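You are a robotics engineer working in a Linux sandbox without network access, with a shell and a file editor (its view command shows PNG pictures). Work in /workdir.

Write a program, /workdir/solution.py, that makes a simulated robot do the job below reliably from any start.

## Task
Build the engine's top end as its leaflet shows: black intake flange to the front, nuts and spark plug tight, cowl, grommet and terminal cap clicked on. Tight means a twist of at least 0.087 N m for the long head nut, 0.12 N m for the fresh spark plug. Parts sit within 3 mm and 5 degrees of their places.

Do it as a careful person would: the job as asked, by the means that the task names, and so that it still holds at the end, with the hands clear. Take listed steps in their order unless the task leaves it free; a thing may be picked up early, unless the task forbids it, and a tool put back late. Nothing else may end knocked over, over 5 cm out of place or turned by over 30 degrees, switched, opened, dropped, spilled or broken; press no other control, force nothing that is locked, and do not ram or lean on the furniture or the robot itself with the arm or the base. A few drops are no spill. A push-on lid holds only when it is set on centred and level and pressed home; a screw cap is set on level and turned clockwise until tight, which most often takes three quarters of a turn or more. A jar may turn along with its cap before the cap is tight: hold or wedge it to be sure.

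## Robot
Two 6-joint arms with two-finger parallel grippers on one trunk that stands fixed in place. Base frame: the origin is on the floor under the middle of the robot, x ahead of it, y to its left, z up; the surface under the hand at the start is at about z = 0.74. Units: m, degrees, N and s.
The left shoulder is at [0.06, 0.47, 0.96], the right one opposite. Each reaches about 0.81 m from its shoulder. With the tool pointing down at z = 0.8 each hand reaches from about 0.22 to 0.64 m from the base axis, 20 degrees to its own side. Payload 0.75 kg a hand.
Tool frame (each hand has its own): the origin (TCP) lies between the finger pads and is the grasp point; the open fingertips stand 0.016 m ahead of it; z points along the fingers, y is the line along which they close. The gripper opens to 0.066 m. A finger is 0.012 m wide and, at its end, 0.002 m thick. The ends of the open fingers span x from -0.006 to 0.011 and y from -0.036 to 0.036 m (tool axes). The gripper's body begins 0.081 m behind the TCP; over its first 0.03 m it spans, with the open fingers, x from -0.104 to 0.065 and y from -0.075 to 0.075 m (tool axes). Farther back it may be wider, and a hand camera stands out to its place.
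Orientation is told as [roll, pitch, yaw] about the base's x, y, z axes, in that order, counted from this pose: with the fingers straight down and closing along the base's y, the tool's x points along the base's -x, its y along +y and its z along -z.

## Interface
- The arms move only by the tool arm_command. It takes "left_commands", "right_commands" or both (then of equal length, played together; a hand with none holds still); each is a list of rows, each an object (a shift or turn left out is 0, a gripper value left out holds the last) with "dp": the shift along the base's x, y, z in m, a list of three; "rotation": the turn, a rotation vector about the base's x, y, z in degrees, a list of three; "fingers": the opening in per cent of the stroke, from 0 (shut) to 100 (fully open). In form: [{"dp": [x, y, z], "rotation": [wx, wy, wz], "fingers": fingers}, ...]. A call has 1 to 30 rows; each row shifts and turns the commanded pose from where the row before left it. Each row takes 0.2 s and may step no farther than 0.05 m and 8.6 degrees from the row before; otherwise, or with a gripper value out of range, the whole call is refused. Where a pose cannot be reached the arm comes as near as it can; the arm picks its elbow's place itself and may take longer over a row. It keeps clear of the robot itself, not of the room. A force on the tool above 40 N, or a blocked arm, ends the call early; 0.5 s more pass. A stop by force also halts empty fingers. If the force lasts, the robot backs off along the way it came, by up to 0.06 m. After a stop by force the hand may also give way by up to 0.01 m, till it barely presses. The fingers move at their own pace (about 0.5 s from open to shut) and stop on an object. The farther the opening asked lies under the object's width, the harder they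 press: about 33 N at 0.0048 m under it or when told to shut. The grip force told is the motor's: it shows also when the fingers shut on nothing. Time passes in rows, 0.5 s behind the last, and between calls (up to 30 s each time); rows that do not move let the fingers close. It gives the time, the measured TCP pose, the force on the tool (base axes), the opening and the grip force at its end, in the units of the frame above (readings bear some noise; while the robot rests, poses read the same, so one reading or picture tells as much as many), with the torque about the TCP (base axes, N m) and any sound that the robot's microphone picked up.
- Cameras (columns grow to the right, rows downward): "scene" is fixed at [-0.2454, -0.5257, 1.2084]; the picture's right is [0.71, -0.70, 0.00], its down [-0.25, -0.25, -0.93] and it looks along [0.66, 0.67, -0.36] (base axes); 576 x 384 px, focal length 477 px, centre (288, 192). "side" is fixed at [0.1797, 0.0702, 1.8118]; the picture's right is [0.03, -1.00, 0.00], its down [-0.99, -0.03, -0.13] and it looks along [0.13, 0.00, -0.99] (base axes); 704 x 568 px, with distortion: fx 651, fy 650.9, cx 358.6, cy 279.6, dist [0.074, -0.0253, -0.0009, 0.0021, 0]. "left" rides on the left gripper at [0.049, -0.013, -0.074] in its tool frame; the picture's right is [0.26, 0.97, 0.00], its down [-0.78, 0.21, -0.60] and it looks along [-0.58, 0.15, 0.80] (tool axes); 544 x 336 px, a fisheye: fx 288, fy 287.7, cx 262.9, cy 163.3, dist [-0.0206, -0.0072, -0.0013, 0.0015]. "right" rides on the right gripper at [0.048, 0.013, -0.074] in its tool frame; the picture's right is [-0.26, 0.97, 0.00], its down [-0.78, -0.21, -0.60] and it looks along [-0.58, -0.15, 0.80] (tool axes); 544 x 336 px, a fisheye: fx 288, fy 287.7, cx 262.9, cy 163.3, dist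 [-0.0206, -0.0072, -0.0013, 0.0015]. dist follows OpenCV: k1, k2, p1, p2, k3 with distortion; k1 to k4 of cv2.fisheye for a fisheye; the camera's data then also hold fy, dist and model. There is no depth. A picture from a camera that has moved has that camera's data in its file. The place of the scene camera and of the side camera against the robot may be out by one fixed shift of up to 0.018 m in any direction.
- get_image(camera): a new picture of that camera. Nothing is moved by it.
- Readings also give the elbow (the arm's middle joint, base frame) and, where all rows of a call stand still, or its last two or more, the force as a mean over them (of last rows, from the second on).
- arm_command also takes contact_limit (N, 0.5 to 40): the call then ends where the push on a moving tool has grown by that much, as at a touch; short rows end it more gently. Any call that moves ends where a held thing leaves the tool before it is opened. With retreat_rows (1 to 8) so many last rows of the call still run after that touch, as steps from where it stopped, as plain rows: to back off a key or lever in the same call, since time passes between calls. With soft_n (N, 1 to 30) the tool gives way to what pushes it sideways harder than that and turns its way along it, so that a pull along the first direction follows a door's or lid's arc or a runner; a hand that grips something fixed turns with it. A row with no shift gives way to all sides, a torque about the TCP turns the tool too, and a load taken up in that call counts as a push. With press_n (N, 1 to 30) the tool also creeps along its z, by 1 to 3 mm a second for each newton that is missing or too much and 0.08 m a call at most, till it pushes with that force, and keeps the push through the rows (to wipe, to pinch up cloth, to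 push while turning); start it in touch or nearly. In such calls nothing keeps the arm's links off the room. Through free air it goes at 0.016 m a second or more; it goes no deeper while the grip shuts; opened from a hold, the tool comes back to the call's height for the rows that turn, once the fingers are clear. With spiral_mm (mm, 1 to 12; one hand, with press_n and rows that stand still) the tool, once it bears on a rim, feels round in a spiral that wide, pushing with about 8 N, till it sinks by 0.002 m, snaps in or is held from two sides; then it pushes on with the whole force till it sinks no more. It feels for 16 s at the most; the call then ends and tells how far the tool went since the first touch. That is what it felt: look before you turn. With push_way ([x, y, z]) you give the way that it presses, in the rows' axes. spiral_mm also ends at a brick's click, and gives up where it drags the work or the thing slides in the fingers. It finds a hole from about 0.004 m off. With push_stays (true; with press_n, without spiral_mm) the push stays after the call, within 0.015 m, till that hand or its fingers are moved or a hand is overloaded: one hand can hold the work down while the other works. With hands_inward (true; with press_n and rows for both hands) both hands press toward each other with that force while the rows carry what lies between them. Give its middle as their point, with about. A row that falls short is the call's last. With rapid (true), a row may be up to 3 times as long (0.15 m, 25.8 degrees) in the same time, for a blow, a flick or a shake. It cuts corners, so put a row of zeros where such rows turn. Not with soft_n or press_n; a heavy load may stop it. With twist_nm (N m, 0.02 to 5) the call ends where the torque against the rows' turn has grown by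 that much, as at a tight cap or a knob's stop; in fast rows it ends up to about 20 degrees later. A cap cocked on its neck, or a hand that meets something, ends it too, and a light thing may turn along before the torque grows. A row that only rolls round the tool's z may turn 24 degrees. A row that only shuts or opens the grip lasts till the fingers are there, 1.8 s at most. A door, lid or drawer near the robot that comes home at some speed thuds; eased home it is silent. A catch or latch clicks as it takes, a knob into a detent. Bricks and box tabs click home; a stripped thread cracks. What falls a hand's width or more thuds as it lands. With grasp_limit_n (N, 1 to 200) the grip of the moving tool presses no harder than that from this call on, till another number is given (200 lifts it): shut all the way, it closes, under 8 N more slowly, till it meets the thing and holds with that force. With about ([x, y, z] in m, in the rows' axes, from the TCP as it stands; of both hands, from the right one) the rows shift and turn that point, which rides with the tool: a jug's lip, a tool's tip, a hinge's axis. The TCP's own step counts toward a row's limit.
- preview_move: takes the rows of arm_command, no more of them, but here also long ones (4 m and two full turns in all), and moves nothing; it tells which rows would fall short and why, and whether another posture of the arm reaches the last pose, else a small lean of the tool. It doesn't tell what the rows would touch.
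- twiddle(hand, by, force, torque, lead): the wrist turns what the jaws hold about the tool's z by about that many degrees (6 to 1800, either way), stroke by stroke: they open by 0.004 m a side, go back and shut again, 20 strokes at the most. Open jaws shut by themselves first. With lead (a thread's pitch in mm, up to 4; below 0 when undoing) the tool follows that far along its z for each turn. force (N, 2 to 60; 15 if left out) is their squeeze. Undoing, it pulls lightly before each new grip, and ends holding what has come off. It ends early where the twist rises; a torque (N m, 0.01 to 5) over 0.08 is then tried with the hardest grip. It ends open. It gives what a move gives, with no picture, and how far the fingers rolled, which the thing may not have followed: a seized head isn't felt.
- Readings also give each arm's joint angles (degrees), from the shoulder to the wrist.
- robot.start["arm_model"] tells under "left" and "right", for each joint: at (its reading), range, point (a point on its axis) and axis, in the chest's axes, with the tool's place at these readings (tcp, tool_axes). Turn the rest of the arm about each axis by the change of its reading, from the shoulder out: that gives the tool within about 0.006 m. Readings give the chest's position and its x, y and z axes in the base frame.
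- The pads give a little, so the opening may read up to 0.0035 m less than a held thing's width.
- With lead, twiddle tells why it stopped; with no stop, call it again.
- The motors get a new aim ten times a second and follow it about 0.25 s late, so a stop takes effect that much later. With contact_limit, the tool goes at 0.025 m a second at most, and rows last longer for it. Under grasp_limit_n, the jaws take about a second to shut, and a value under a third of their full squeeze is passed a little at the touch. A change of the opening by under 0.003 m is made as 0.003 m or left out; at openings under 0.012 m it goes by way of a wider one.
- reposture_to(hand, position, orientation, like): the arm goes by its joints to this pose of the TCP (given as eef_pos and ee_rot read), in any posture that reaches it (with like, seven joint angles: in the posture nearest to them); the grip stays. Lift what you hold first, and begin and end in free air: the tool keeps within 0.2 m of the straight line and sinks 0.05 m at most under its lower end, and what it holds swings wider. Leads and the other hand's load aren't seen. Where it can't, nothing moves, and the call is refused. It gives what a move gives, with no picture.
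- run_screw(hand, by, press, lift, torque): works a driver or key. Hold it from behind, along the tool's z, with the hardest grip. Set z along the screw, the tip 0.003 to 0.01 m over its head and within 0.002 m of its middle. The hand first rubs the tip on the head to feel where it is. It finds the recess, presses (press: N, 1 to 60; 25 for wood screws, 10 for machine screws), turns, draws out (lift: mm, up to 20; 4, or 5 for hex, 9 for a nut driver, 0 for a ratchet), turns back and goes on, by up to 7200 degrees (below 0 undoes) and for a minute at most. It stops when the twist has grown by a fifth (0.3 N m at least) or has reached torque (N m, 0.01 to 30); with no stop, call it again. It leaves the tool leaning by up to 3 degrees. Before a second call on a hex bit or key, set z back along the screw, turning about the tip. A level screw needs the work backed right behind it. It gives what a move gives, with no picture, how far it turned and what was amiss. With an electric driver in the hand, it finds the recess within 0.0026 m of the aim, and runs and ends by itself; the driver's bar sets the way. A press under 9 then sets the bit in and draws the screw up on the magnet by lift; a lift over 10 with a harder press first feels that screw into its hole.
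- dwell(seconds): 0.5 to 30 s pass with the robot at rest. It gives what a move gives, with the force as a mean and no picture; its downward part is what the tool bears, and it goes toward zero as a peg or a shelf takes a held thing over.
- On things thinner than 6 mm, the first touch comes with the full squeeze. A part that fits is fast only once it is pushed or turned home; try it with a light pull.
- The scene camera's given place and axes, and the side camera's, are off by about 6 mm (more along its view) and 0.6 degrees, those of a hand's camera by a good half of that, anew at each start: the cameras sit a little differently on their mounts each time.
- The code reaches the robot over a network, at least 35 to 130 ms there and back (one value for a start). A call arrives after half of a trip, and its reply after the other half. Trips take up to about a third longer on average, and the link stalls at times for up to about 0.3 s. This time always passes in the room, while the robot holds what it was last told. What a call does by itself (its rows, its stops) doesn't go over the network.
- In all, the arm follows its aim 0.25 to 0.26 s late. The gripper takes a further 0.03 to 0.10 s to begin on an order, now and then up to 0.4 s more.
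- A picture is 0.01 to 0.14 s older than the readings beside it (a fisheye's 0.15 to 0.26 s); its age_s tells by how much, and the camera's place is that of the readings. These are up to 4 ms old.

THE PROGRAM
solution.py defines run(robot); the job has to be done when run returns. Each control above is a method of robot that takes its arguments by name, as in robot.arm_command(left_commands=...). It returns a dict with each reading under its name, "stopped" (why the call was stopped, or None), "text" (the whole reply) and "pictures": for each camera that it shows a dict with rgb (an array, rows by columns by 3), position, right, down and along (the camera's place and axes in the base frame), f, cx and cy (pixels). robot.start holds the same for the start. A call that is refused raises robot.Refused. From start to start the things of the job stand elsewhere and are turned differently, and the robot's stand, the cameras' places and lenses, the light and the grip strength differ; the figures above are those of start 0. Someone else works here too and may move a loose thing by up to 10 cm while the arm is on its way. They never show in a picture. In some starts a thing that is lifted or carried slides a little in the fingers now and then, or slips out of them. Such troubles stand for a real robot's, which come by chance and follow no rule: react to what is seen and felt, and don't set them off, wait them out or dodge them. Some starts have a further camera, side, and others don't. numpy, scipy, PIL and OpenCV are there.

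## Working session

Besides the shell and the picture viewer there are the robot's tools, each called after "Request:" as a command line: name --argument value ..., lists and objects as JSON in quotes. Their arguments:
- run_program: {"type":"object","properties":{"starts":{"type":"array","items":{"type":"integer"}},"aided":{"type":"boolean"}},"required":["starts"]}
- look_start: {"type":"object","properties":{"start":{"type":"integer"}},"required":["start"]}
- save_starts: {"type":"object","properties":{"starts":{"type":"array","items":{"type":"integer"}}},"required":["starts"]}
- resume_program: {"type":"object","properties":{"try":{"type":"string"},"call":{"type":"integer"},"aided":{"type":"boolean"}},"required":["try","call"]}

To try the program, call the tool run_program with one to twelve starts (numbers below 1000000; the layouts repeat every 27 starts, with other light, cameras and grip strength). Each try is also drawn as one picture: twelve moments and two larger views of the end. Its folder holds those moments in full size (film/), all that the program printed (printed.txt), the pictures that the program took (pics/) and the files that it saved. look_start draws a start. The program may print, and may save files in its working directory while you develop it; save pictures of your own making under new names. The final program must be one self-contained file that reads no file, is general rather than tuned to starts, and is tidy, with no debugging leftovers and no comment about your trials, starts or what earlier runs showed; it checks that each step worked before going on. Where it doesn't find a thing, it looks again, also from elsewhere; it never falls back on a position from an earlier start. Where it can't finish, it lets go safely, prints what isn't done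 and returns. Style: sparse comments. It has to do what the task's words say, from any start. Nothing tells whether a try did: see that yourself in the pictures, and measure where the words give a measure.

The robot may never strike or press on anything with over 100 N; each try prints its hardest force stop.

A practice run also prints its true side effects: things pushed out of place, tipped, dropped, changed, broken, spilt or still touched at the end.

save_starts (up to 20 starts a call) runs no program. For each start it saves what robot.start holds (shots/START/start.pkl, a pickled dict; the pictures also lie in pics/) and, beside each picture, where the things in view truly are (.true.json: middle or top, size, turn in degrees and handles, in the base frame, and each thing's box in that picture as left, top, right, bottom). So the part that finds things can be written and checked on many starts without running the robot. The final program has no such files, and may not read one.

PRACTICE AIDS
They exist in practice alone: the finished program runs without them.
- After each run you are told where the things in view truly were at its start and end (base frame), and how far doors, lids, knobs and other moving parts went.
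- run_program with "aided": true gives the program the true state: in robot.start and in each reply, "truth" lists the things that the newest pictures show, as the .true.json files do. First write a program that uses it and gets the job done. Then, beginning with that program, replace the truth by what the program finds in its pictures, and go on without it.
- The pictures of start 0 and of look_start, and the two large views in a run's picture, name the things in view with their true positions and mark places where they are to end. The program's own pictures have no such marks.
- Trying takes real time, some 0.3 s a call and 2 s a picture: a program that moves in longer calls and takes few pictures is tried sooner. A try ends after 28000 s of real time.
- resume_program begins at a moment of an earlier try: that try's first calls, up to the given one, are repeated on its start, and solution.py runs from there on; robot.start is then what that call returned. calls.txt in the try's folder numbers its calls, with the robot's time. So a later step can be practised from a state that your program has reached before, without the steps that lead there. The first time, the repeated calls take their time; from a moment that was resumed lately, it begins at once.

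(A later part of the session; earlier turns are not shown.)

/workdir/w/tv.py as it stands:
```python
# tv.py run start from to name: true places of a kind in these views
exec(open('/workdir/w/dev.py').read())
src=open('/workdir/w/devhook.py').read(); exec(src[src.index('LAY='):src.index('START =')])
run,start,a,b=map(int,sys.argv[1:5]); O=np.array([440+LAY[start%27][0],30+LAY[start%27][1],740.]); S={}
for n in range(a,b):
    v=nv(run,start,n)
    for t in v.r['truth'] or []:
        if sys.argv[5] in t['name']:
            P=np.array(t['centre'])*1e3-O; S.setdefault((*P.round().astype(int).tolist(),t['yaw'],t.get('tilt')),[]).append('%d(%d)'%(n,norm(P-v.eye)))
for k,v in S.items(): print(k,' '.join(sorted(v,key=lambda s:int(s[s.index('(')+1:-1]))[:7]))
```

```bash
cd /workdir; python w/tv.py 65 629 100 101 plug; python w/tv.py 65 634 110 158 barrel | tail -3;  python w/tv.py 65 623 207 258 washer | tail -8; d=$(ls -d runs/*065*632* 2>/dev/null); echo $d; ls runs | tail -14; cat w/src/e_arm.py w/src/f_room.py
```

```text
(41, -131, 8, -177.0, 102) 100(300)
(41, 87, 33, -26.0, 81) 143(163) 112(164) 113(176) 144(176) 145(187) 114(189) 138(194)
(-158, -159, 16, -86.0, 0) 210(154) 211(159) 215(172) 247(172) 212(183) 246(187) 216(188)
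(-155, -203, 16, -90.0, 0) 211(153) 210(156) 247(159) 215(160) 212(163) 216(168) 248(169)
(-152, -235, 7, -95.0, 0) 212(164) 211(165) 247(166) 215(167) 216(168) 248(170) 213(172)
(-103, -235, 6, -56.0, 90) 246(165) 214(166) 216(166) 247(166) 215(167) 248(168) 212(175)
runs/065_start632
064_start621
064_start622
065_start623
065_start624
065_start625
065_start626
065_start627
065_start628
065_start629
065_start630
065_start631
065_start632
065_start633
065_start634


# ---------------------------------------------------------------- the arms

class Calibration:
    """Takes joint readings to the true pose of the fingers, learned from pictures of the engine."""
    SPREAD = np.r_[0.3, 0.3, 4, 60, 60, 4, 0.01, 3, 3, 3, 3, 3, 0.02, 0.15, 0.15, 0.8, 0.8, 0.02, 0.3, 0.3, 0.3, 0.6, 0.6, 0.6]

    def __init__(self, shoulder):
        self.shoulder, self.values, self.sights = shoulder, np.zeros(24), []

    def terms(self, values):
        return nudged(self.shoulder, values[:6]), values[6:12], values[12:18], nudged(np.eye(4), values[18:])

    def hand(self, q, values=None, torques=None):
        base, zero, flex, tool = self.terms(self.values if values is None else values)
        return base @ links(q + zero + flex * (weight_torques(q) if torques is None else torques))[2] @ tool

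    def joints(self, T):
        base, zero, flex, tool = self.terms(self.values)
        q = joints_for(inverse(base) @ T @ inverse(tool)) - zero
        return q - flex * weight_torques(q)

    def learn(self, q, T, information):
        slack = np.linalg.inv(information + np.diag(spread(10, 50.0) ** -2)) + np.diag(spread(0.1, 0.4) ** 2)
        self.sights.append((q, T, np.linalg.inv(np.linalg.cholesky(slack))))
        Q, seen, weights = map(np.array, zip(*self.sights))
        torques = weight_torques(Q)

        def misfit(values):
            miss = np.einsum('nij,nj->ni', weights, offset(seen, self.hand(Q, values, torques)))
            miss *= (1 + (miss ** 2).sum(1, keepdims=True) / 40) ** -0.25
            return np.r_[miss.ravel(), values / self.SPREAD]
        self.values = least_squares(misfit, self.values, x_scale=self.SPREAD, max_nfev=12).x


class Arm:
    """One arm. Its joints trail their command by a sag and a band of friction, which every move allows for."""
    GIVE = np.array([0.3, 0.28, 0.45, 1.3, 1.2, 1.5])
    LEAST = np.array([0.2, 0.15, 0.15, 0, 0, 0])
    AMPLE = np.array([0.4, 0.9, 1.2, 0.9, 1.2, 3])

    def __init__(self, rig, side):
        self.rig, self.side = rig, side
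        s = 1 if side == 'left' else -1
        self.shoulder = shift(60, s * 470, 960)
        self.parked = joints_for(inverse(self.shoulder) @ tool_pose((330, s * 370, 1040), -s * 20, 3))
        self.calibration = Calibration(shift(-500, 0, -740) @ self.shoulder)
        self.mount = inverse(self.shoulder @ links(self.q)[2]) @ camera_pose(rig.robot.start['pictures'][side])
        self.command, self.bias, self.drift = self.q, np.zeros(6), np.eye(4)
        self.held, self.held_gap, self.slipped = None, 0.0, False

    def reading(self, name):
        return np.array(self.rig.reply[f'{self.side}_{name}'], float)

    @property
    def q(self):
        T = np.eye(4)
        T[:3, :3] = Rotation.from_euler('xyz', self.reading('ee_rot'), degrees=True).as_matrix()
        return joints_for(inverse(self.shoulder) @ shift(*self.reading('eef_pos') * 1000) @ T @ DOWN)

    @property
    def hand(self):
        return self.hand_at(self.q)

    @property
    def pose(self):
        """Lets the arm stand as the parent frame of what it holds."""
        return self.hand

    def hand_at(self, q):
        return self.drift @ self.calibration.hand(q)

    def joints(self, T):
        return self.calibration.joints(inverse(self.drift) @ T)

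    @property
    def gap(self):
        return float(self.reading('finger_gap')) * 1000

    @property
    def base(self):
        return self.calibration.terms(self.calibration.values)[0]

    @property
    def is_parked(self):
        return np.abs(self.q - self.parked).max() < 3

    def leans(self, T):
        """Turns about the point of a hand at T: eight ways round for each degree."""
        point = shift(*carry(T, self.point))
        return point @ LEANS @ inverse(point)

    def reach(self, T):
        """Joint readings for T. Where it is out of reach, the hand leans as little as it has to."""
        Q = self.joints(self.leans(T) @ T)
        possible = joint_margin(Q) > -3
        if not possible.any():
            raise Trouble(f'the {self.side} arm cannot reach that far')
        return Q[possible.argmax()]

    def jacobian(self, q, point):
        """How a point of the hand moves for a degree of each joint."""
        points = carry(self.calibration.hand(q + 0.01 * np.eye(7, 6)), [point])[:, 0]
        return (points[:6] - points[6]).T / 0.01

    def finished(self, reply, command):
        """False where the robot stopped early."""
        self.command = self.q if reply['stopped'] else np.array(command, float)
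        if self.held and (self.gap < 0.4 * self.held_gap or 'left the tool' in str(reply['stopped'])):
            self.slipped = True
            raise Trouble(f'the {self.held.kind.name} slipped from the fingers')
        return not reply['stopped']

    def order(self, command):
        """Commands the joints outright. Rows add up their errors; this does not."""
        T = self.shoulder @ links(command)[2]
        like = np.insert(command * ([-1, 1, 1, -1, 1, -1] if self.side == 'left' else 1), 2, 0)
        angles = Rotation.from_matrix((T @ DOWN)[:3, :3]).as_euler('xyz', degrees=True)
        try:
            reply = self.rig.call('reposture_to', hand=self.side, position=list(T[:3, 3] / 1000), orientation=list(angles), like=list(like))
        except Trouble as trouble:
            log('REFUSED', trouble, command.round())
            return self.play([command])
        return self.finished(reply, command)

    def play(self, steps, **options):
        """Plays joint commands as rows; a plain number among them sets the fingers' gap."""
        rows, last = [], self.command
        for step in steps:
            if np.ndim(step):
                d = offset(links(step)[2], links(last)[2])
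                count = int(max(norm(d[:3]) / 8.5, norm(d[3:]) / 48)) + 1
                rows += [dict(dp=list(d[3:] / 1000 / count), rotation=list(d[:3] / count))] * count
                last = step
            else:
                rows.append(dict(fingers=float(np.clip(step / WIDE * 100, 0, 100))))
        return all(self.finished(self.rig.call('arm_command', **{self.side + '_commands': rows[i:i + 30]}, **options), last)
                   for i in range(0, len(rows), 30))

    def command_for(self, q, start):
        """The command that takes the joints from start to q."""
        load, way = weight_torques(q), np.clip((q - start) / 0.15, -1, 1)
        sag = np.array([0, 0.12 + 0.138 * load[1], 0.46, 0.9 * load[3], 0.07, 0])
        band = np.array([0.12, 0.2 + 0.09 * load[1], 0.46, 0.22, 0.26, 0.2])
        return q - sag + way * band - self.bias

    def bumped(self):
        """Notes where the hand met something, and gives the trouble to raise."""
        self.rig.bumps.append(carry(self.hand, self.point)[:2])
        return Trouble(f'the {self.side} arm was stopped on its way')

    def move(self, q):
        if not self.order(self.command_for(q, self.q)):
            raise self.bumped()

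    def follow(self, path, **options):
        """Moves the joints through these readings in one sweep, with gaps among them as in play."""
        last, steps = self.q, []
        for step in path:
            steps.append(self.command_for(step, last) if np.ndim(step) else step)
            last = step if np.ndim(step) else last
        return self.play(steps, **options)

    @property
    def point(self):
        """The point of the hand whose place matters most."""
        return self.held.local[:3, 3] if self.held else TIP

    def miss(self, T):
        return carry(self.hand, self.point) - carry(T, self.point)

    def step(self, T):
        """One short move to T. The coarse big joints stay put where the others can make up for them."""
        q = self.reach(T)
        idle, J = np.abs(self.q - q) < self.LEAST, self.jacobian(q, self.point) * [[1], [1], [0.4]]
        change, free = (self.q - q) * idle, J * ~idle
        self.move(q + change - np.linalg.solve(free.T @ free + 0.4 * np.eye(6), free.T @ J @ change))

    def steer(self, T):
        """Goes straight to T, after a first short step that takes up the slack of the joints."""
        start = self.hand
        d = offset(T, start)
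        length = max(norm(d[3:]), 2 * norm(d[:3]))
        for part in ([2.5 / length] if length > 7 else []) + list(np.linspace(0, 1, int(length / 30) + 2)[1:]):
            self.step(nudged(start, d * part))

    def land(self, T, height, tolerance=0.8):
        """Comes down to T from that height, after it has learned in the air above how the joints trail on such a way.

        The hand turns a little as it sinks, so that no joint stands still and sticks.
        """
        q = self.reach(T)
        T = self.hand_at(q)
        leans = self.leans(T)[16:24]
        near, far = self.joints(shift(z=height) @ leans @ T), self.joints(shift(z=height + 6) @ leans @ leans @ T)
        lively = np.sqrt(np.clip((far - near) * (near - q) / self.AMPLE ** 2, 0, 1)).sum(1)
        best = np.argmax(lively + 0.2 * np.sign(near - q)[:, 2] + 0.3 * np.minimum(joint_margin(far), 0))
        for k in range(4):
            self.move(far[best])
            self.move(near[best])
            miss = self.miss(shift(z=height) @ T)
            self.bias = np.clip(self.bias + np.linalg.pinv(self.jacobian(q, self.point)) @ miss / (k + 1.3), -0.5, 0.5)
            if norm(miss * [1, 1, 0.5]) < tolerance:
                break
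        self.move(q)
        log('land', k, miss.round(1), self.miss(T).round(1), 'q2 %.0f lively %.1f' % (q[2], lively[best]), 'F', self.reading('force').round())
        return self.miss(T)

    def fingers(self, gap, force=None):
        self.play([gap, gap], **({} if force is None else dict(grasp_limit_n=force)))

    def strain(self, point, force):
        """What the command has to lead the soft joints by to press with this force at a point of the hand."""
        return self.GIVE * np.degrees(force @ self.jacobian(self.q, point)) / 1000

    def shove(self, point, force):
        return self.play([self.command + self.strain(point, force)])

    def feel(self, T):
        """Where the held part rests on a rim above T, rubs it round on that rim till it drops."""
        for radius in 0.8, 1.5, 2.2, 1.1, 2.8:
            height, press = self.miss(T)[2], self.strain(self.point, [0, 0, -6])
            if height < 2.8:
                break
            self.follow([self.reach(shift(x, y, height) @ T) + press for x, y in circle(radius, count=9)])
            log('feel', radius, self.miss(T).round(1), 'F', self.reading('force').round())

    def relax(self):
        """Stops pressing on whatever the hand touches."""
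        self.move(self.q)

    def trust(self, view):
        """Takes the hand's pose as it was found in a picture."""
        self.drift = view.hand.local @ inverse(self.calibration.hand(view.q))

    def look(self):
        self.rig.rest()
        picture = self.rig.call('get_image', camera=self.side)['pictures'][self.side]
        view = View(picture, self.hand, self.mount, self.gap)
        view.arm, view.q = self, self.q
        return view


def camera_pose(picture):
    T = shift(*np.array(picture['position']) * 1000)
    T[:3, :3] = Rotation.from_matrix(np.c_[picture['right'], picture['down'], picture['along']]).as_matrix()
    return T


class Rig:
    def __init__(self, robot):
        self.robot, self.reply, self.still, self.clicks, self.bumps = robot, dict(robot.start), False, 0, []
        self.left, self.right = self.arms = Arm(self, 'left'), Arm(self, 'right')

    def call(self, name, **arguments):
        try:
            reply = getattr(self.robot, name)(**arguments)
        except self.robot.Refused as refusal:
            raise Trouble(f'the robot refused: {refusal}') from refusal
        self.reply.update({k: v for k, v in reply.items() if k != 'pictures'})
        self.still = name in ('dwell', 'get_image')
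        self.clicks += any('snap' in line or 'click' in line for line in reply['text'].splitlines() if line.startswith('heard'))
        return reply

    def rest(self):
        """Pictures come late, so the arms have to stand for a moment first."""
        if not self.still:
            self.call('dwell', seconds=0.5)

    def other(self, arm):
        return self.right if arm is self.left else self.left


# ---------------------------------------------------------------- keeping clear

def skin(solids, pitch):
    """Points spread over the faces of four-sided solids."""
    points = []
    for solid in solids:
        low, high = solid.corners[:4], solid.corners[4:]
        for t in np.linspace(0, 1, int(norm(high - low).max() / pitch) + 2):
            ring = low + t * (high - low)
            for a, b in zip(ring, np.roll(ring, -1, 0)):
                points.append(np.linspace(a, b, int(norm(b - a) / pitch) + 1, endpoint=False))
    return np.concatenate(points)


PALM_SOLIDS = [*[Solid(s * np.array([(38, 0), (24, 75), (-24, 75), (-38, 0)]), -108, -80, show='') for s in (1, -1)],
               Solid(rectangle(34, 50, x=49), -108, -80, show=''), Solid(rectangle(70, 56, x=-70), -150, -88, show=''),
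               Solid(rectangle(70, 70), -230, -108, show='')]
PALM = skin(PALM_SOLIDS, 18)
BALLS = np.array([(0, 0, -5, 38), (0, 35, -55, 38), (0, -35, -55, 38), (0, 45, -105, 45), (0, -45, -105, 45),
                  (-72, 0, -115, 45), (45, 0, -92, 38), (0, 0, -165, 48)], float)


@lru_cache
def finger_skin(gap, pitch):
    return skin(finger_solids(gap), pitch)


def finger_ridges(gap):
    """Points along the long edges of the fingers' ends."""
    return np.concatenate([np.linspace(s.corners[4:], s.corners[:4], 40)[:11].reshape(-1, 3) for s in finger_solids(gap)[::2]])


def hand_shape(gap):
    return Shape(*finger_solids(gap, 's'), *PALM_SOLIDS)


def forearm(arm, Q):
    elbow, wrist, _ = (arm.base @ T for T in links(Q))
    t = np.linspace(0, 1, 9)[:, None]
    return elbow[..., None, :3, 3] * t + wrist[..., None, :3, 3] * (1 - t)


def balls(arm, Q):
    return np.concatenate([carry(arm.calibration.hand(Q), BALLS[:, :3]), forearm(arm, Q)], -2), np.r_[BALLS[:, 3], [45] * 9]


def apart(arm, Q, other, q=None):
    """Room between this arm, at each of the readings Q, and the other."""
    (here, r), (there, s) = balls(arm, Q), balls(other, other.q if q is None else q)
    return (norm(here[..., None, :] - there) - r[:, None] - s).min((-1, -2))


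def widened(image, radius):
    pitch = radius // 4
    steps = square_grid(radius - pitch)
    disc = (norm(steps) < radius - pitch + 0.3) & ((steps % max(pitch, 1) == 0) | (np.abs(steps) == radius - pitch)).all(-1)
    return cv2.dilate(cv2.dilate(image, np.ones((2 * pitch + 1,) * 2, np.uint8)), disc.astype(np.uint8))


class Relief:
    """The height of everything on the table on a 1 mm grid, and how deep the robot would reach into it."""
    CORNER, SIZE = np.array([-400, -480]), (840, 1120)

    def __init__(self, bodies, floor):
        self.heights = floor.copy()
        for body in bodies:
            for solid in body.shape.solids:
                corners, T = carry(body.pose, solid.corners), body.pose @ solid.place
                cells = np.clip(corners[:, :2] - self.CORNER, 0, np.array(self.SIZE) - 2)
                (x0, y0), (x1, y1) = cells.min(0).astype(int), cells.max(0).astype(int) + 2
                mask = np.zeros((x1 - x0, y1 - y0), np.uint8)
                cv2.fillConvexPoly(mask, cv2.convexHull(np.round(cells - [x0, y0]).astype(np.int32)[:, ::-1].copy()), 1)
                if lean(T) < 10 and solid.holes and solid.holes[0][2] > 10:
                    cv2.circle(mask, tuple(np.round(T[:2, 3] - self.CORNER - [x0, y0]).astype(int)[::-1].tolist()), int(solid.holes[0][2]), 0, -1)
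                patch = self.heights[x0:x1, y0:y1]
                patch[mask > 0] = np.maximum(patch[mask > 0], corners[:, 2].max())
        self.maps = {0: self.heights}

    def depth(self, points, margin):
        if margin not in self.maps:
            self.maps[margin] = widened(self.heights, margin)
        i, j = (np.clip((points[..., k] - (self.CORNER[k] - 0.5)).astype(np.int32), 0, self.SIZE[k] - 1) for k in (0, 1))
        return np.maximum((self.maps[margin].take(i * self.SIZE[1] + j) - points[..., 2]).max(-1), 0)

    def arm_depth(self, arm, Q, margin=0):
        palm = carry(arm.calibration.hand(Q), PALM) - [0, 0, 4 + margin]
        return np.maximum(self.depth(palm, 10 + margin), self.depth(forearm(arm, Q) - [0, 0, 40 + margin], 36))

    def reach_depth(self, arm, Q, margin):
        """The same for the whole arm with its fingers and its load."""
        points = finger_skin(round(arm.gap), 9)
        if arm.held:
            points = np.r_[points, carry(arm.held.local, arm.held.shape.corners[::2])]
        fingers = carry(arm.calibration.hand(Q), points) - [0, 0, margin]
        return np.maximum(self.depth(fingers, 4 + margin), self.arm_depth(arm, Q, margin))


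def arc(start, goal, pace=1.0):
    """Joint readings from start to goal, evenly by the joints and a row apart."""
    poses = links(np.linspace(start, goal, 9))[2]
    d = offset(poses[1:], poses[:-1])
    count = max(norm(d[:, :3]).sum() / 6.5, norm(d[:, 3:]).sum() / 28, np.abs(goal - start).max() / 8) / pace
    return np.linspace(start, goal, int(count + 0.999) + 1)[1:]


def sweep(arm, path):
    """A long move through free air."""
    arm.bias, arm.drift = np.zeros(6), np.eye(4)
    if not arm.follow(path):
        raise arm.bumped()
    arm.move(path[-1])


def raised(q, height):
    """Joint readings with the hand that much higher, drawn in where the arm would have to stretch."""
    T = shift(z=height) @ links(q)[2]
    wrist = T[:3, 3] - HAND * T[:3, 2]
    T[:2, 3] -= unit(wrist[:2]) * max(0, norm(wrist[:2]) - np.sqrt(max(590 ** 2 - wrist[2] ** 2, 0)))
    up = joints_for(T)
    return np.clip(np.where(np.abs(up - q) < 60, up, q), JOINT_LOW + 3, JOINT_HIGH - 3) if height else q


def route(arm, goal, relief):
    """Way points to the goal by the joints, and how near the way comes to anything."""
    start, best = arm.q, None
    for first, last in sorted(np.ndindex(5, 5), key=sum):
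        stops = [start, raised(start, 55 * first), raised(goal, 55 * last), goal]
        Q = np.concatenate([[start]] + [arc(a, b, 0.5) for a, b in zip(stops, stops[1:])])
        gap = apart(arm, Q, arm.rig.other(arm))
        risk = np.maximum(relief.reach_depth(arm, Q, 1), -gap)
        cost = 30 * risk.sum() + relief.reach_depth(arm, Q, 14).sum() + np.maximum(25 - gap, 0).sum() + 0.5 * len(Q)
        if best is None or cost < best[0]:
            best = cost, stops, risk[3:-2].max(initial=0)
        if cost <= 0.5 * len(Q):
            break
    return best[1:]


def travel(arm, goal, relief, make_way=True):
    """Goes to these joint readings clear of all things. The other arm makes way if it has to and holds nothing."""
    stops, risk = route(arm, goal, relief)
    other = arm.rig.other(arm)
    if risk > 6 and make_way and not (other.held or other.is_parked):
        travel(other, other.parked, relief, False)
        stops, risk = route(arm, goal, relief)
    if risk > 6:
        raise Trouble(f'the {arm.side} arm has no free way')
    sweep(arm, [q for a, b in zip(stops, stops[1:]) for q in arc(a, b, 0.7 if arm.held else 1.0)] or [goal])
```

```bash
cd /workdir; grep -n "^\[\(248[0-9]\|249[0-9]\|250[0-9]\|251[0-2]\)|" runs/065_start632/printed.txt | cut -c1-260; sed -n '2486,2514p' runs/065_start632/calls.txt | cut -c1-250; ls runs/065_start632; ls runs/065_start632/pics | grep -E "^0*24(9|8)"; cat w/sh.py | head -30
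```

```text
2486 3015.2 s reposture_to
2487 3016.0 s reposture_to
2488 3016.9 s reposture_to
2489 3019.6 s arm_command
2490 3020.4 s reposture_to
2491 3021.5 s dwell
2492 3021.6 s get_image
2493 3022.6 s reposture_to
2494 3023.4 s reposture_to
2495 3024.3 s reposture_to
2496 3025.2 s reposture_to
2497 3026.1 s reposture_to
2498 3026.9 s reposture_to
2499 3027.8 s reposture_to
2500 3028.7 s reposture_to
2501 3029.7 s reposture_to
2502 3031.8 s arm_command
2503 3032.6 s reposture_to
2504 3033.5 s reposture_to
2505 3034.4 s reposture_to
2506 3035.2 s reposture_to
2507 3036.2 s reposture_to
2508 3037.0 s reposture_to
2509 3037.9 s reposture_to
2510 3038.8 s reposture_to
2511 3039.7 s reposture_to
2512 3040.6 s reposture_to
2513 3042.6 s arm_command
2514 3043.4 s reposture_to
c1013.state
c1045.state
c1094.state
c1145.state
c1176.state
c1207.state
c1396.state
c1429.state
c1481.state
c1548.state
c1580.state
c1650.state
c1682.state
c1729.state
c1784.state
c1820.state
c1869.state
c196.state
c2063.state
c2111.state
c2160.state
c2205.state
c2244.state
c2281.state
c230.state
c2321.state
c2350.state
c2395.state
c2433.state
c293.state
c325.state
c379.state
c411.state
c458.state
c489.state
c693.state
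c725.state
c915.state
c949.state
calls.txt
film
film.png
log.txt
o0047.jpg
o0048.jpg
o0054.jpg
o0055.jpg
o0057.jpg
o0058.jpg
o0059.jpg
o0064.jpg
o0065.jpg
o0067.jpg
o0068.jpg
o0069.jpg
o0075.jpg
o0076.jpg
o0078.jpg
o0079.jpg
o0118.jpg
o0119.jpg
o0121.jpg
o0122.jpg
o0123.jpg
o0162.jpg
o0163.jpg
o0165.jpg
o0166.jpg
o0172.jpg
o0173.jpg
o0175.jpg
o0176.jpg
o0177.jpg
o0183.jpg
o0184.jpg
o0190.jpg
o0191.jpg
o0193.jpg
o0194.jpg
o0196.jpg
o0197.jpg
o0236.jpg
o0237.jpg
o0239.jpg
o0240.jpg
o0246.jpg
o0247.jpg
o0253.jpg
o0254.jpg
o0256.jpg
o0257.jpg
o0258.jpg
o0264.jpg
o0265.jpg
o0267.jpg
o0268.jpg
o0269.jpg
o0274.jpg
o0275.jpg
o0280.jpg
o0281.jpg
o0283.jpg
o0284.jpg
o0285.jpg
o0291.jpg
o0292.jpg
o0331.jpg
o0332.jpg
o0338.jpg
o0339.jpg
o0345.jpg
o0346.jpg
o0352.jpg
o0353.jpg
o0355.jpg
o0356.jpg
o0358.jpg
o0359.jpg
o0361.jpg
o0362.jpg
o0364.jpg
o0365.jpg
o0367.jpg
o0368.jpg
o0370.jpg
o0372.jpg
o0373.jpg
o0379.jpg
o0380.jpg
o0382.jpg
pics
printed.txt
s1224.state
s1241.state
s1254.state
s1267.state
s1339.state
s1886.state
s1903.state
s1918.state
s1933.state
s2005.state
s506.state
s523.state
s539.state
s554.state
s626.state
s742.state
s759.state
s772.state
s785.state
s857.state
solution.py
trace.pkl
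v0000.pkl
v0000.png
v0001.pkl
v0001.png
v0002.pkl
v0002.png
v0003.pkl
v0003.png
v0004.pkl
v0004.png
v0005.pkl
v0005.png
v0006.pkl
v0006.png
v0007.pkl
v0007.png
v0008.pkl
v0008.png
v0009.pkl
v0009.png
v0010.pkl
v0010.png
v0011.pkl
v0011.png
v0012.pkl
v0012.png
v0013.pkl
v0013.png
v0014.pkl
v0014.png
v0015.pkl
v0015.png
v0016.pkl
v0016.png
v0017.pkl
v0017.png
v0018.pkl
v0018.png
v0019.pkl
v0019.png
v0020.pkl
v0020.png
v0021.pkl
v0021.png
v0022.pkl
v0022.png
v0023.pkl
v0023.png
v0024.pkl
v0024.png
v0025.pkl
v0025.png
v0026.pkl
v0026.png
v0027.pkl
v0027.png
v0028.pkl
v0028.png
v0029.pkl
v0029.png
v0030.pkl
v0030.png
v0031.pkl
v0031.png
v0032.pkl
v0032.png
v0033.pkl
v0033.png
v0034.pkl
v0034.png
v0035.pkl
v0035.png
v0036.pkl
v0036.png
v0037.pkl
v0037.png
v0038.pkl
v0038.png
v0039.pkl
v0039.png
v0040.pkl
v0040.png
v0041.pkl
v0041.png
v0042.pkl
v0042.png
v0043.pkl
v0043.png
v0044.pkl
v0044.png
v0045.pkl
v0045.png
v0046.pkl
v0046.png
v0047.pkl
v0047.png
v0048.pkl
v0048.png
v0049.pkl
v0049.png
v0050.pkl
v0050.png
v0051.pkl
v0051.png
v0052.pkl
v0052.png
v0053.pkl
v0053.png
v0054.pkl
v0054.png
v0055.pkl
v0055.png
v0056.pkl
v0056.png
v0057.pkl
v0057.png
v0058.pkl
v0058.png
v0059.pkl
v0059.png
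v0060.pkl
v0060.png
v0061.pkl
v0061.png
v0062.pkl
v0062.png
v0063.pkl
v0063.png
v0064.pkl
v0064.png
v0065.pkl
v0065.png
v0066.pkl
v0066.png
v0067.pkl
v0067.png
v0068.pkl
v0068.png
v0069.pkl
v0069.png
v0070.pkl
v0070.png
v0071.pkl
v0071.png
v0072.pkl
v0072.png
v0073.pkl
v0073.png
v0074.pkl
v0074.png
v0075.pkl
v0075.png
v0076.pkl
v0076.png
v0077.pkl
v0077.png
v0078.pkl
v0078.png
v0079.pkl
v0079.png
v0080.pkl
v0080.png
v0081.pkl
v0081.png
v0082.pkl
v0082.png
v0083.pkl
v0083.png
v0084.pkl
v0084.png
v0085.pkl
v0085.png
v0086.pkl
v0086.png
v0087.pkl
v0087.png
v0088.pkl
v0088.png
v0089.pkl
v0089.png
v0090.pkl
v0090.png
v0091.pkl
v0091.png
v0092.pkl
v0092.png
v0093.pkl
v0093.png
v0094.pkl
v0094.png
v0095.pkl
v0095.png
v0096.pkl
v0096.png
v0097.pkl
v0097.png
v0098.pkl
v0098.png
v0099.pkl
v0099.png
v0100.pkl
v0100.png
v0101.pkl
v0101.png
v0102.pkl
v0102.png
v0103.pkl
v0103.png
v0104.pkl
v0104.png
v0105.pkl
v0105.png
v0106.pkl
v0106.png
v0107.pkl
v0107.png
v0108.pkl
v0108.png
v0109.pkl
v0109.png
v0110.pkl
v0110.png
v0111.pkl
v0111.png
v0112.pkl
v0112.png
v0113.pkl
v0113.png
v0114.pkl
v0114.png
v0115.pkl
v0115.png
v0116.pkl
v0116.png
v0117.pkl
v0117.png
v0118.pkl
v0118.png
v0119.pkl
v0119.png
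v0120.pkl
v0120.png
v0121.pkl
v0121.png
v0122.pkl
v0122.png
v0123.pkl
v0123.png
v0124.pkl
v0124.png
v0125.pkl
v0125.png
v0126.pkl
v0126.png
v0127.pkl
v0127.png
v0128.pkl
v0128.png
v0129.pkl
v0129.png
v0130.pkl
v0130.png
v0131.pkl
v0131.png
v0132.pkl
v0132.png
v0133.pkl
v0133.png
v0134.pkl
v0134.png
v0135.pkl
v0135.png
v0136.pkl
v0136.png
v0137.pkl
v0137.png
v0138.pkl
v0138.png
v0139.pkl
v0139.png
v0140.pkl
v0140.png
v0141.pkl
v0141.png
v0142.pkl
v0142.png
v0143.pkl
v0143.png
v0144.pkl
v0144.png
v0145.pkl
v0145.png
v0146.pkl
v0146.png
v0147.pkl
v0147.png
v0148.pkl
v0148.png
v0149.pkl
v0149.png
v0150.pkl
v0150.png
v0151.pkl
v0151.png
v0152.pkl
v0152.png
v0153.pkl
v0153.png
v0154.pkl
v0154.png
v0155.pkl
v0155.png
v0156.pkl
v0156.png
v0157.pkl
v0157.png
v0158.pkl
v0158.png
v0159.pkl
v0159.png
v0160.pkl
v0160.png
v0161.pkl
v0161.png
v0162.pkl
v0162.png
v0163.pkl
v0163.png
v0164.pkl
v0164.png
v0165.pkl
v0165.png
v0166.pkl
v0166.png
v0167.pkl
v0167.png
v0168.pkl
v0168.png
v0169.pkl
v0169.png
v0170.pkl
v0170.png
v0171.pkl
v0171.png
v0172.pkl
v0172.png
v0173.pkl
v0173.png
v0174.pkl
v0174.png
v0175.pkl
v0175.png
v0176.pkl
v0176.png
v0177.pkl
v0177.png
v0178.pkl
v0178.png
v0179.pkl
v0179.png
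v0180.pkl
v0180.png
v0181.pkl
v0181.png
v0182.pkl
v0182.png
v0183.pkl
v0183.png
v0184.pkl
v0184.png
v0185.pkl
v0185.png
v0186.pkl
v0186.png
v0187.pkl
v0187.png
v0188.pkl
v0188.png
v0189.pkl
v0189.png
v0190.pkl
v0190.png
v0191.pkl
v0191.png
v0192.pkl
v0192.png
v0193.pkl
v0193.png
v0194.pkl
v0194.png
v0195.pkl
v0195.png
v0196.pkl
v0196.png
v0197.pkl
v0197.png
v0198.pkl
v0198.png
v0199.pkl
v0199.png
v0200.pkl
v0200.png
v0201.pkl
v0201.png
v0202.pkl
v0202.png
v0203.pkl
v0203.png
v0204.pkl
v0204.png
v0205.pkl
v0205.png
v0206.pkl
v0206.png
v0207.pkl
v0207.png
v0208.pkl
v0208.png
v0209.pkl
v0209.png
v0210.pkl
v0210.png
v0211.pkl
v0211.png
v0212.pkl
v0212.png
v0213.pkl
v0213.png
v0214.pkl
v0214.png
v0215.pkl
v0215.png
v0216.pkl
v0216.png
v0217.pkl
v0217.png
v0218.pkl
v0218.png
v0219.pkl
v0219.png
v0220.pkl
v0220.png
v0221.pkl
v0221.png
v0222.pkl
v0222.png
v0223.pkl
v0223.png
v0224.pkl
v0224.png
v0225.pkl
v0225.png
v0226.pkl
v0226.png
v0227.pkl
v0227.png
v0228.pkl
v0228.png
v0229.pkl
v0229.png
v0230.pkl
v0230.png
v0231.pkl
v0231.png
v0232.pkl
v0232.png
v0233.pkl
v0233.png
v0234.pkl
v0234.png
v0235.pkl
v0235.png
v0236.pkl
v0236.png
v0237.pkl
v0237.png
v0238.pkl
v0238.png
v0239.pkl
v0239.png
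v0240.pkl
v0240.png
v0241.pkl
v0241.png
v0242.pkl
v0242.png
v0243.pkl
v0243.png
v0244.pkl
v0244.png
v0245.pkl
v0245.png
v0246.pkl
v0246.png
v0247.pkl
v0247.png
v0248.pkl
v0248.png
v0249.pkl
v0249.png
v0250.pkl
v0250.png
v0251.pkl
v0251.png
v0252.pkl
v0252.png
v0253.pkl
v0253.png
v0254.pkl
v0254.png
v0255.pkl
v0255.png
v0256.pkl
v0256.png
v0257.pkl
v0257.png
v0258.pkl
v0258.png
v0259.pkl
v0259.png
v0260.pkl
v0260.png
v0261.pkl
v0261.png
v0262.pkl
v0262.png
v0263.pkl
v0263.png
v0264.pkl
v0264.png
v0265.pkl
v0265.png
v0266.pkl
v0266.png
v0267.pkl
v0267.png
v0268.pkl
v0268.png
v0269.pkl
v0269.png
v0270.pkl
v0270.png
v0271.pkl
v0271.png
v0272.pkl
v0272.png
v0273.pkl
v0273.png
v0274.pkl
v0274.png
v0275.pkl
v0275.png
v0276.pkl
v0276.png
v0277.pkl
v0277.png
v0278.pkl
v0278.png
v0279.pkl
v0279.png
v0280.pkl
v0280.png
v0281.pkl
v0281.png
v0282.pkl
v0282.png
v0283.pkl
v0283.png
v0284.pkl
v0284.png
v0285.pkl
v0285.png
v0286.pkl
v0286.png
v0287.pkl
v0287.png
v0288.pkl
v0288.png
v0289.pkl
v0289.png
v0290.pkl
v0290.png
v0291.pkl
v0291.png
v0292.pkl
v0292.png
v0293.pkl
v0293.png
v0294.pkl
v0294.png
v0295.pkl
v0295.png
v0296.pkl
v0296.png
v0297.pkl
v0297.png
v0298.pkl
v0298.png
v0299.pkl
v0299.png
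v0300.pkl
v0300.png
v0301.pkl
v0301.png
v0302.pkl
v0302.png
v0303.pkl
v0303.png
v0304.pkl
v0304.png
v0305.pkl
v0305.png
v0306.pkl
v0306.png
v0307.pkl
v0307.png
v0308.pkl
v0308.png
v0309.pkl
v0309.png
v0310.pkl
v0310.png
v0311.pkl
v0311.png
v0312.pkl
v0312.png
v0313.pkl
v0313.png
v0314.pkl
v0314.png
v0315.pkl
v0315.png
v0316.pkl
v0316.png
v0317.pkl
v0317.png
v0318.pkl
v0318.png
v0319.pkl
v0319.png
v0320.pkl
v0320.png
v0321.pkl
v0321.png
v0322.pkl
v0322.png
v0323.pkl
v0323.png
v0324.pkl
v0324.png
v0325.pkl
v0325.png
v0326.pkl
v0326.png
v0327.pkl
v0327.png
v0328.pkl
v0328.png
v0329.pkl
v0329.png
v0330.pkl
v0330.png
v0331.pkl
v0331.png
v0332.pkl
v0332.png
v0333.pkl
v0333.png
v0334.pkl
v0334.png
v0335.pkl
v0335.png
v0336.pkl
v0336.png
v0337.pkl
v0337.png
v0338.pkl
v0338.png
v0339.pkl
v0339.png
v0340.pkl
v0340.png
v0341.pkl
v0341.png
v0342.pkl
v0342.png
v0343.pkl
v0343.png
v0344.pkl
v0344.png
v0345.pkl
v0345.png
v0346.pkl
v0346.png
v0347.pkl
v0347.png
v0348.pkl
v0348.png
v0349.pkl
v0349.png
v0350.pkl
v0350.png
v0351.pkl
v0351.png
v0352.pkl
v0352.png
v0353.pkl
v0353.png
v0354.pkl
v0354.png
v0355.pkl
v0355.png
v0356.pkl
v0356.png
v0357.pkl
v0357.png
v0358.pkl
v0358.png
v0359.pkl
v0359.png
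v0360.pkl
v0360.png
v0361.pkl
v0361.png
v0362.pkl
v0362.png
v0363.pkl
v0363.png
v0364.pkl
v0364.png
v0365.pkl
v0365.png
v0366.pkl
v0366.png
v0367.pkl
v0367.png
v0368.pkl
v0368.png
v0369.pkl
v0369.png
v0370.pkl
v0370.png
v0371.pkl
v0371.png
v0372.pkl
v0372.png
v0373.pkl
v0373.png
v0374.pkl
v0374.png
v0375.pkl
v0375.png
v0376.pkl
v0376.png
v0377.pkl
v0377.png
v0378.pkl
v0378.png
v0379.pkl
v0379.png
v0380.pkl
v0380.png
v0381.pkl
v0381.png
v0382.pkl
v0382.png
v0383.pkl
v0383.png
v0384.pkl
v0384.png
v0385.pkl
v0385.png
v0386.pkl
v0386.png
v0387.pkl
v0387.png
v0388.pkl
v0388.png
v0389.pkl
v0389.png
v0390.pkl
v0390.png
v0391.pkl
v0391.png
v0392.pkl
v0392.png
v0393.pkl
v0393.png
v0394.pkl
v0394.png
v0395.pkl
v0395.png
v0396.pkl
v0396.png
v0397.pkl
v0397.png
v0398.pkl
v0398.png
v0399.pkl
v0399.png
v0400.pkl
v0400.png
v0401.pkl
v0401.png
v0402.pkl
v0402.png
v0403.pkl
v0403.png
v0404.pkl
v0404.png
v0405.pkl
v0405.png
v0406.pkl
v0406.png
2481_left.json
2481_left.png
2485_left.json
2485_left.png
2490_left.json
2490_left.png
import sys,glob,cv2
sys.path.insert(0,'/workdir/w')
from mont import mont
# sh.py run start [cols scale] [indices]
run,start=int(sys.argv[1]),sys.argv[2]; cols=int(sys.argv[3]) if len(sys.argv)>3 else 4; sc=float(sys.argv[4]) if len(sys.argv)>4 else .8
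d='/workdir/runs/%03d_start%s/'%(run,start); fs=[]
for a in sys.argv[5:]:
    k='v' if a[0]=='v' else 'o'; a=a.lstrip('vo'); r=a.split('-')
    for i in range(int(r[0]),int(r[-1])+1): fs+=glob.glob(d+'%s%04d.%s'%(k,i,'jpg' if k=='o' else 'png'))
fs=fs or sorted(glob.glob(d+'o*.jpg'))
ims=[cv2.imread(f)[::-1,::-1].copy() if f.endswith('png') else cv2.imread(f) for f in fs]
mont(ims,cols,'/workdir/w/m.png',sc,[f[-8:-4] if f.endswith('png') else '' for f in fs]); print(len(fs))
```

```bash
cd /workdir; grep -E "^\[(249[0-9]|250[0-9]|251[0-2])\|" runs/065_start632/log.txt | cut -c1-200; python w/sh.py 65 632 3 0.9 379-382 v383-385
```

```text
[2492|383] measure 0.92/190 anchors 0.67 hand [-0.   0.   0.3  0.6 -0.  -0.4] grip [-1.  -5.1 -0.  -1.7  0.   0.8] at [-131.8  180.5   36.1] lean 5.5 gap 53.6 F [ 2. -1. -1.] TRUE[-132.  180.   37.] e
[2501|383] STOP reposture_to stopped (left hand): the force on the tool passed its limit at 47 N (the readings are from after the stop); the commanded pose is now the measured one []
[2501|383] TROUBLE the left arm was stopped on its way 
[2512|383] STOP reposture_to stopped (left hand): the force on the tool passed its limit at 46 N (the readings are from after the stop); the commanded pose is now the measured one []
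[2512|383] TROUBLE the left arm was stopped on its way 
6
```

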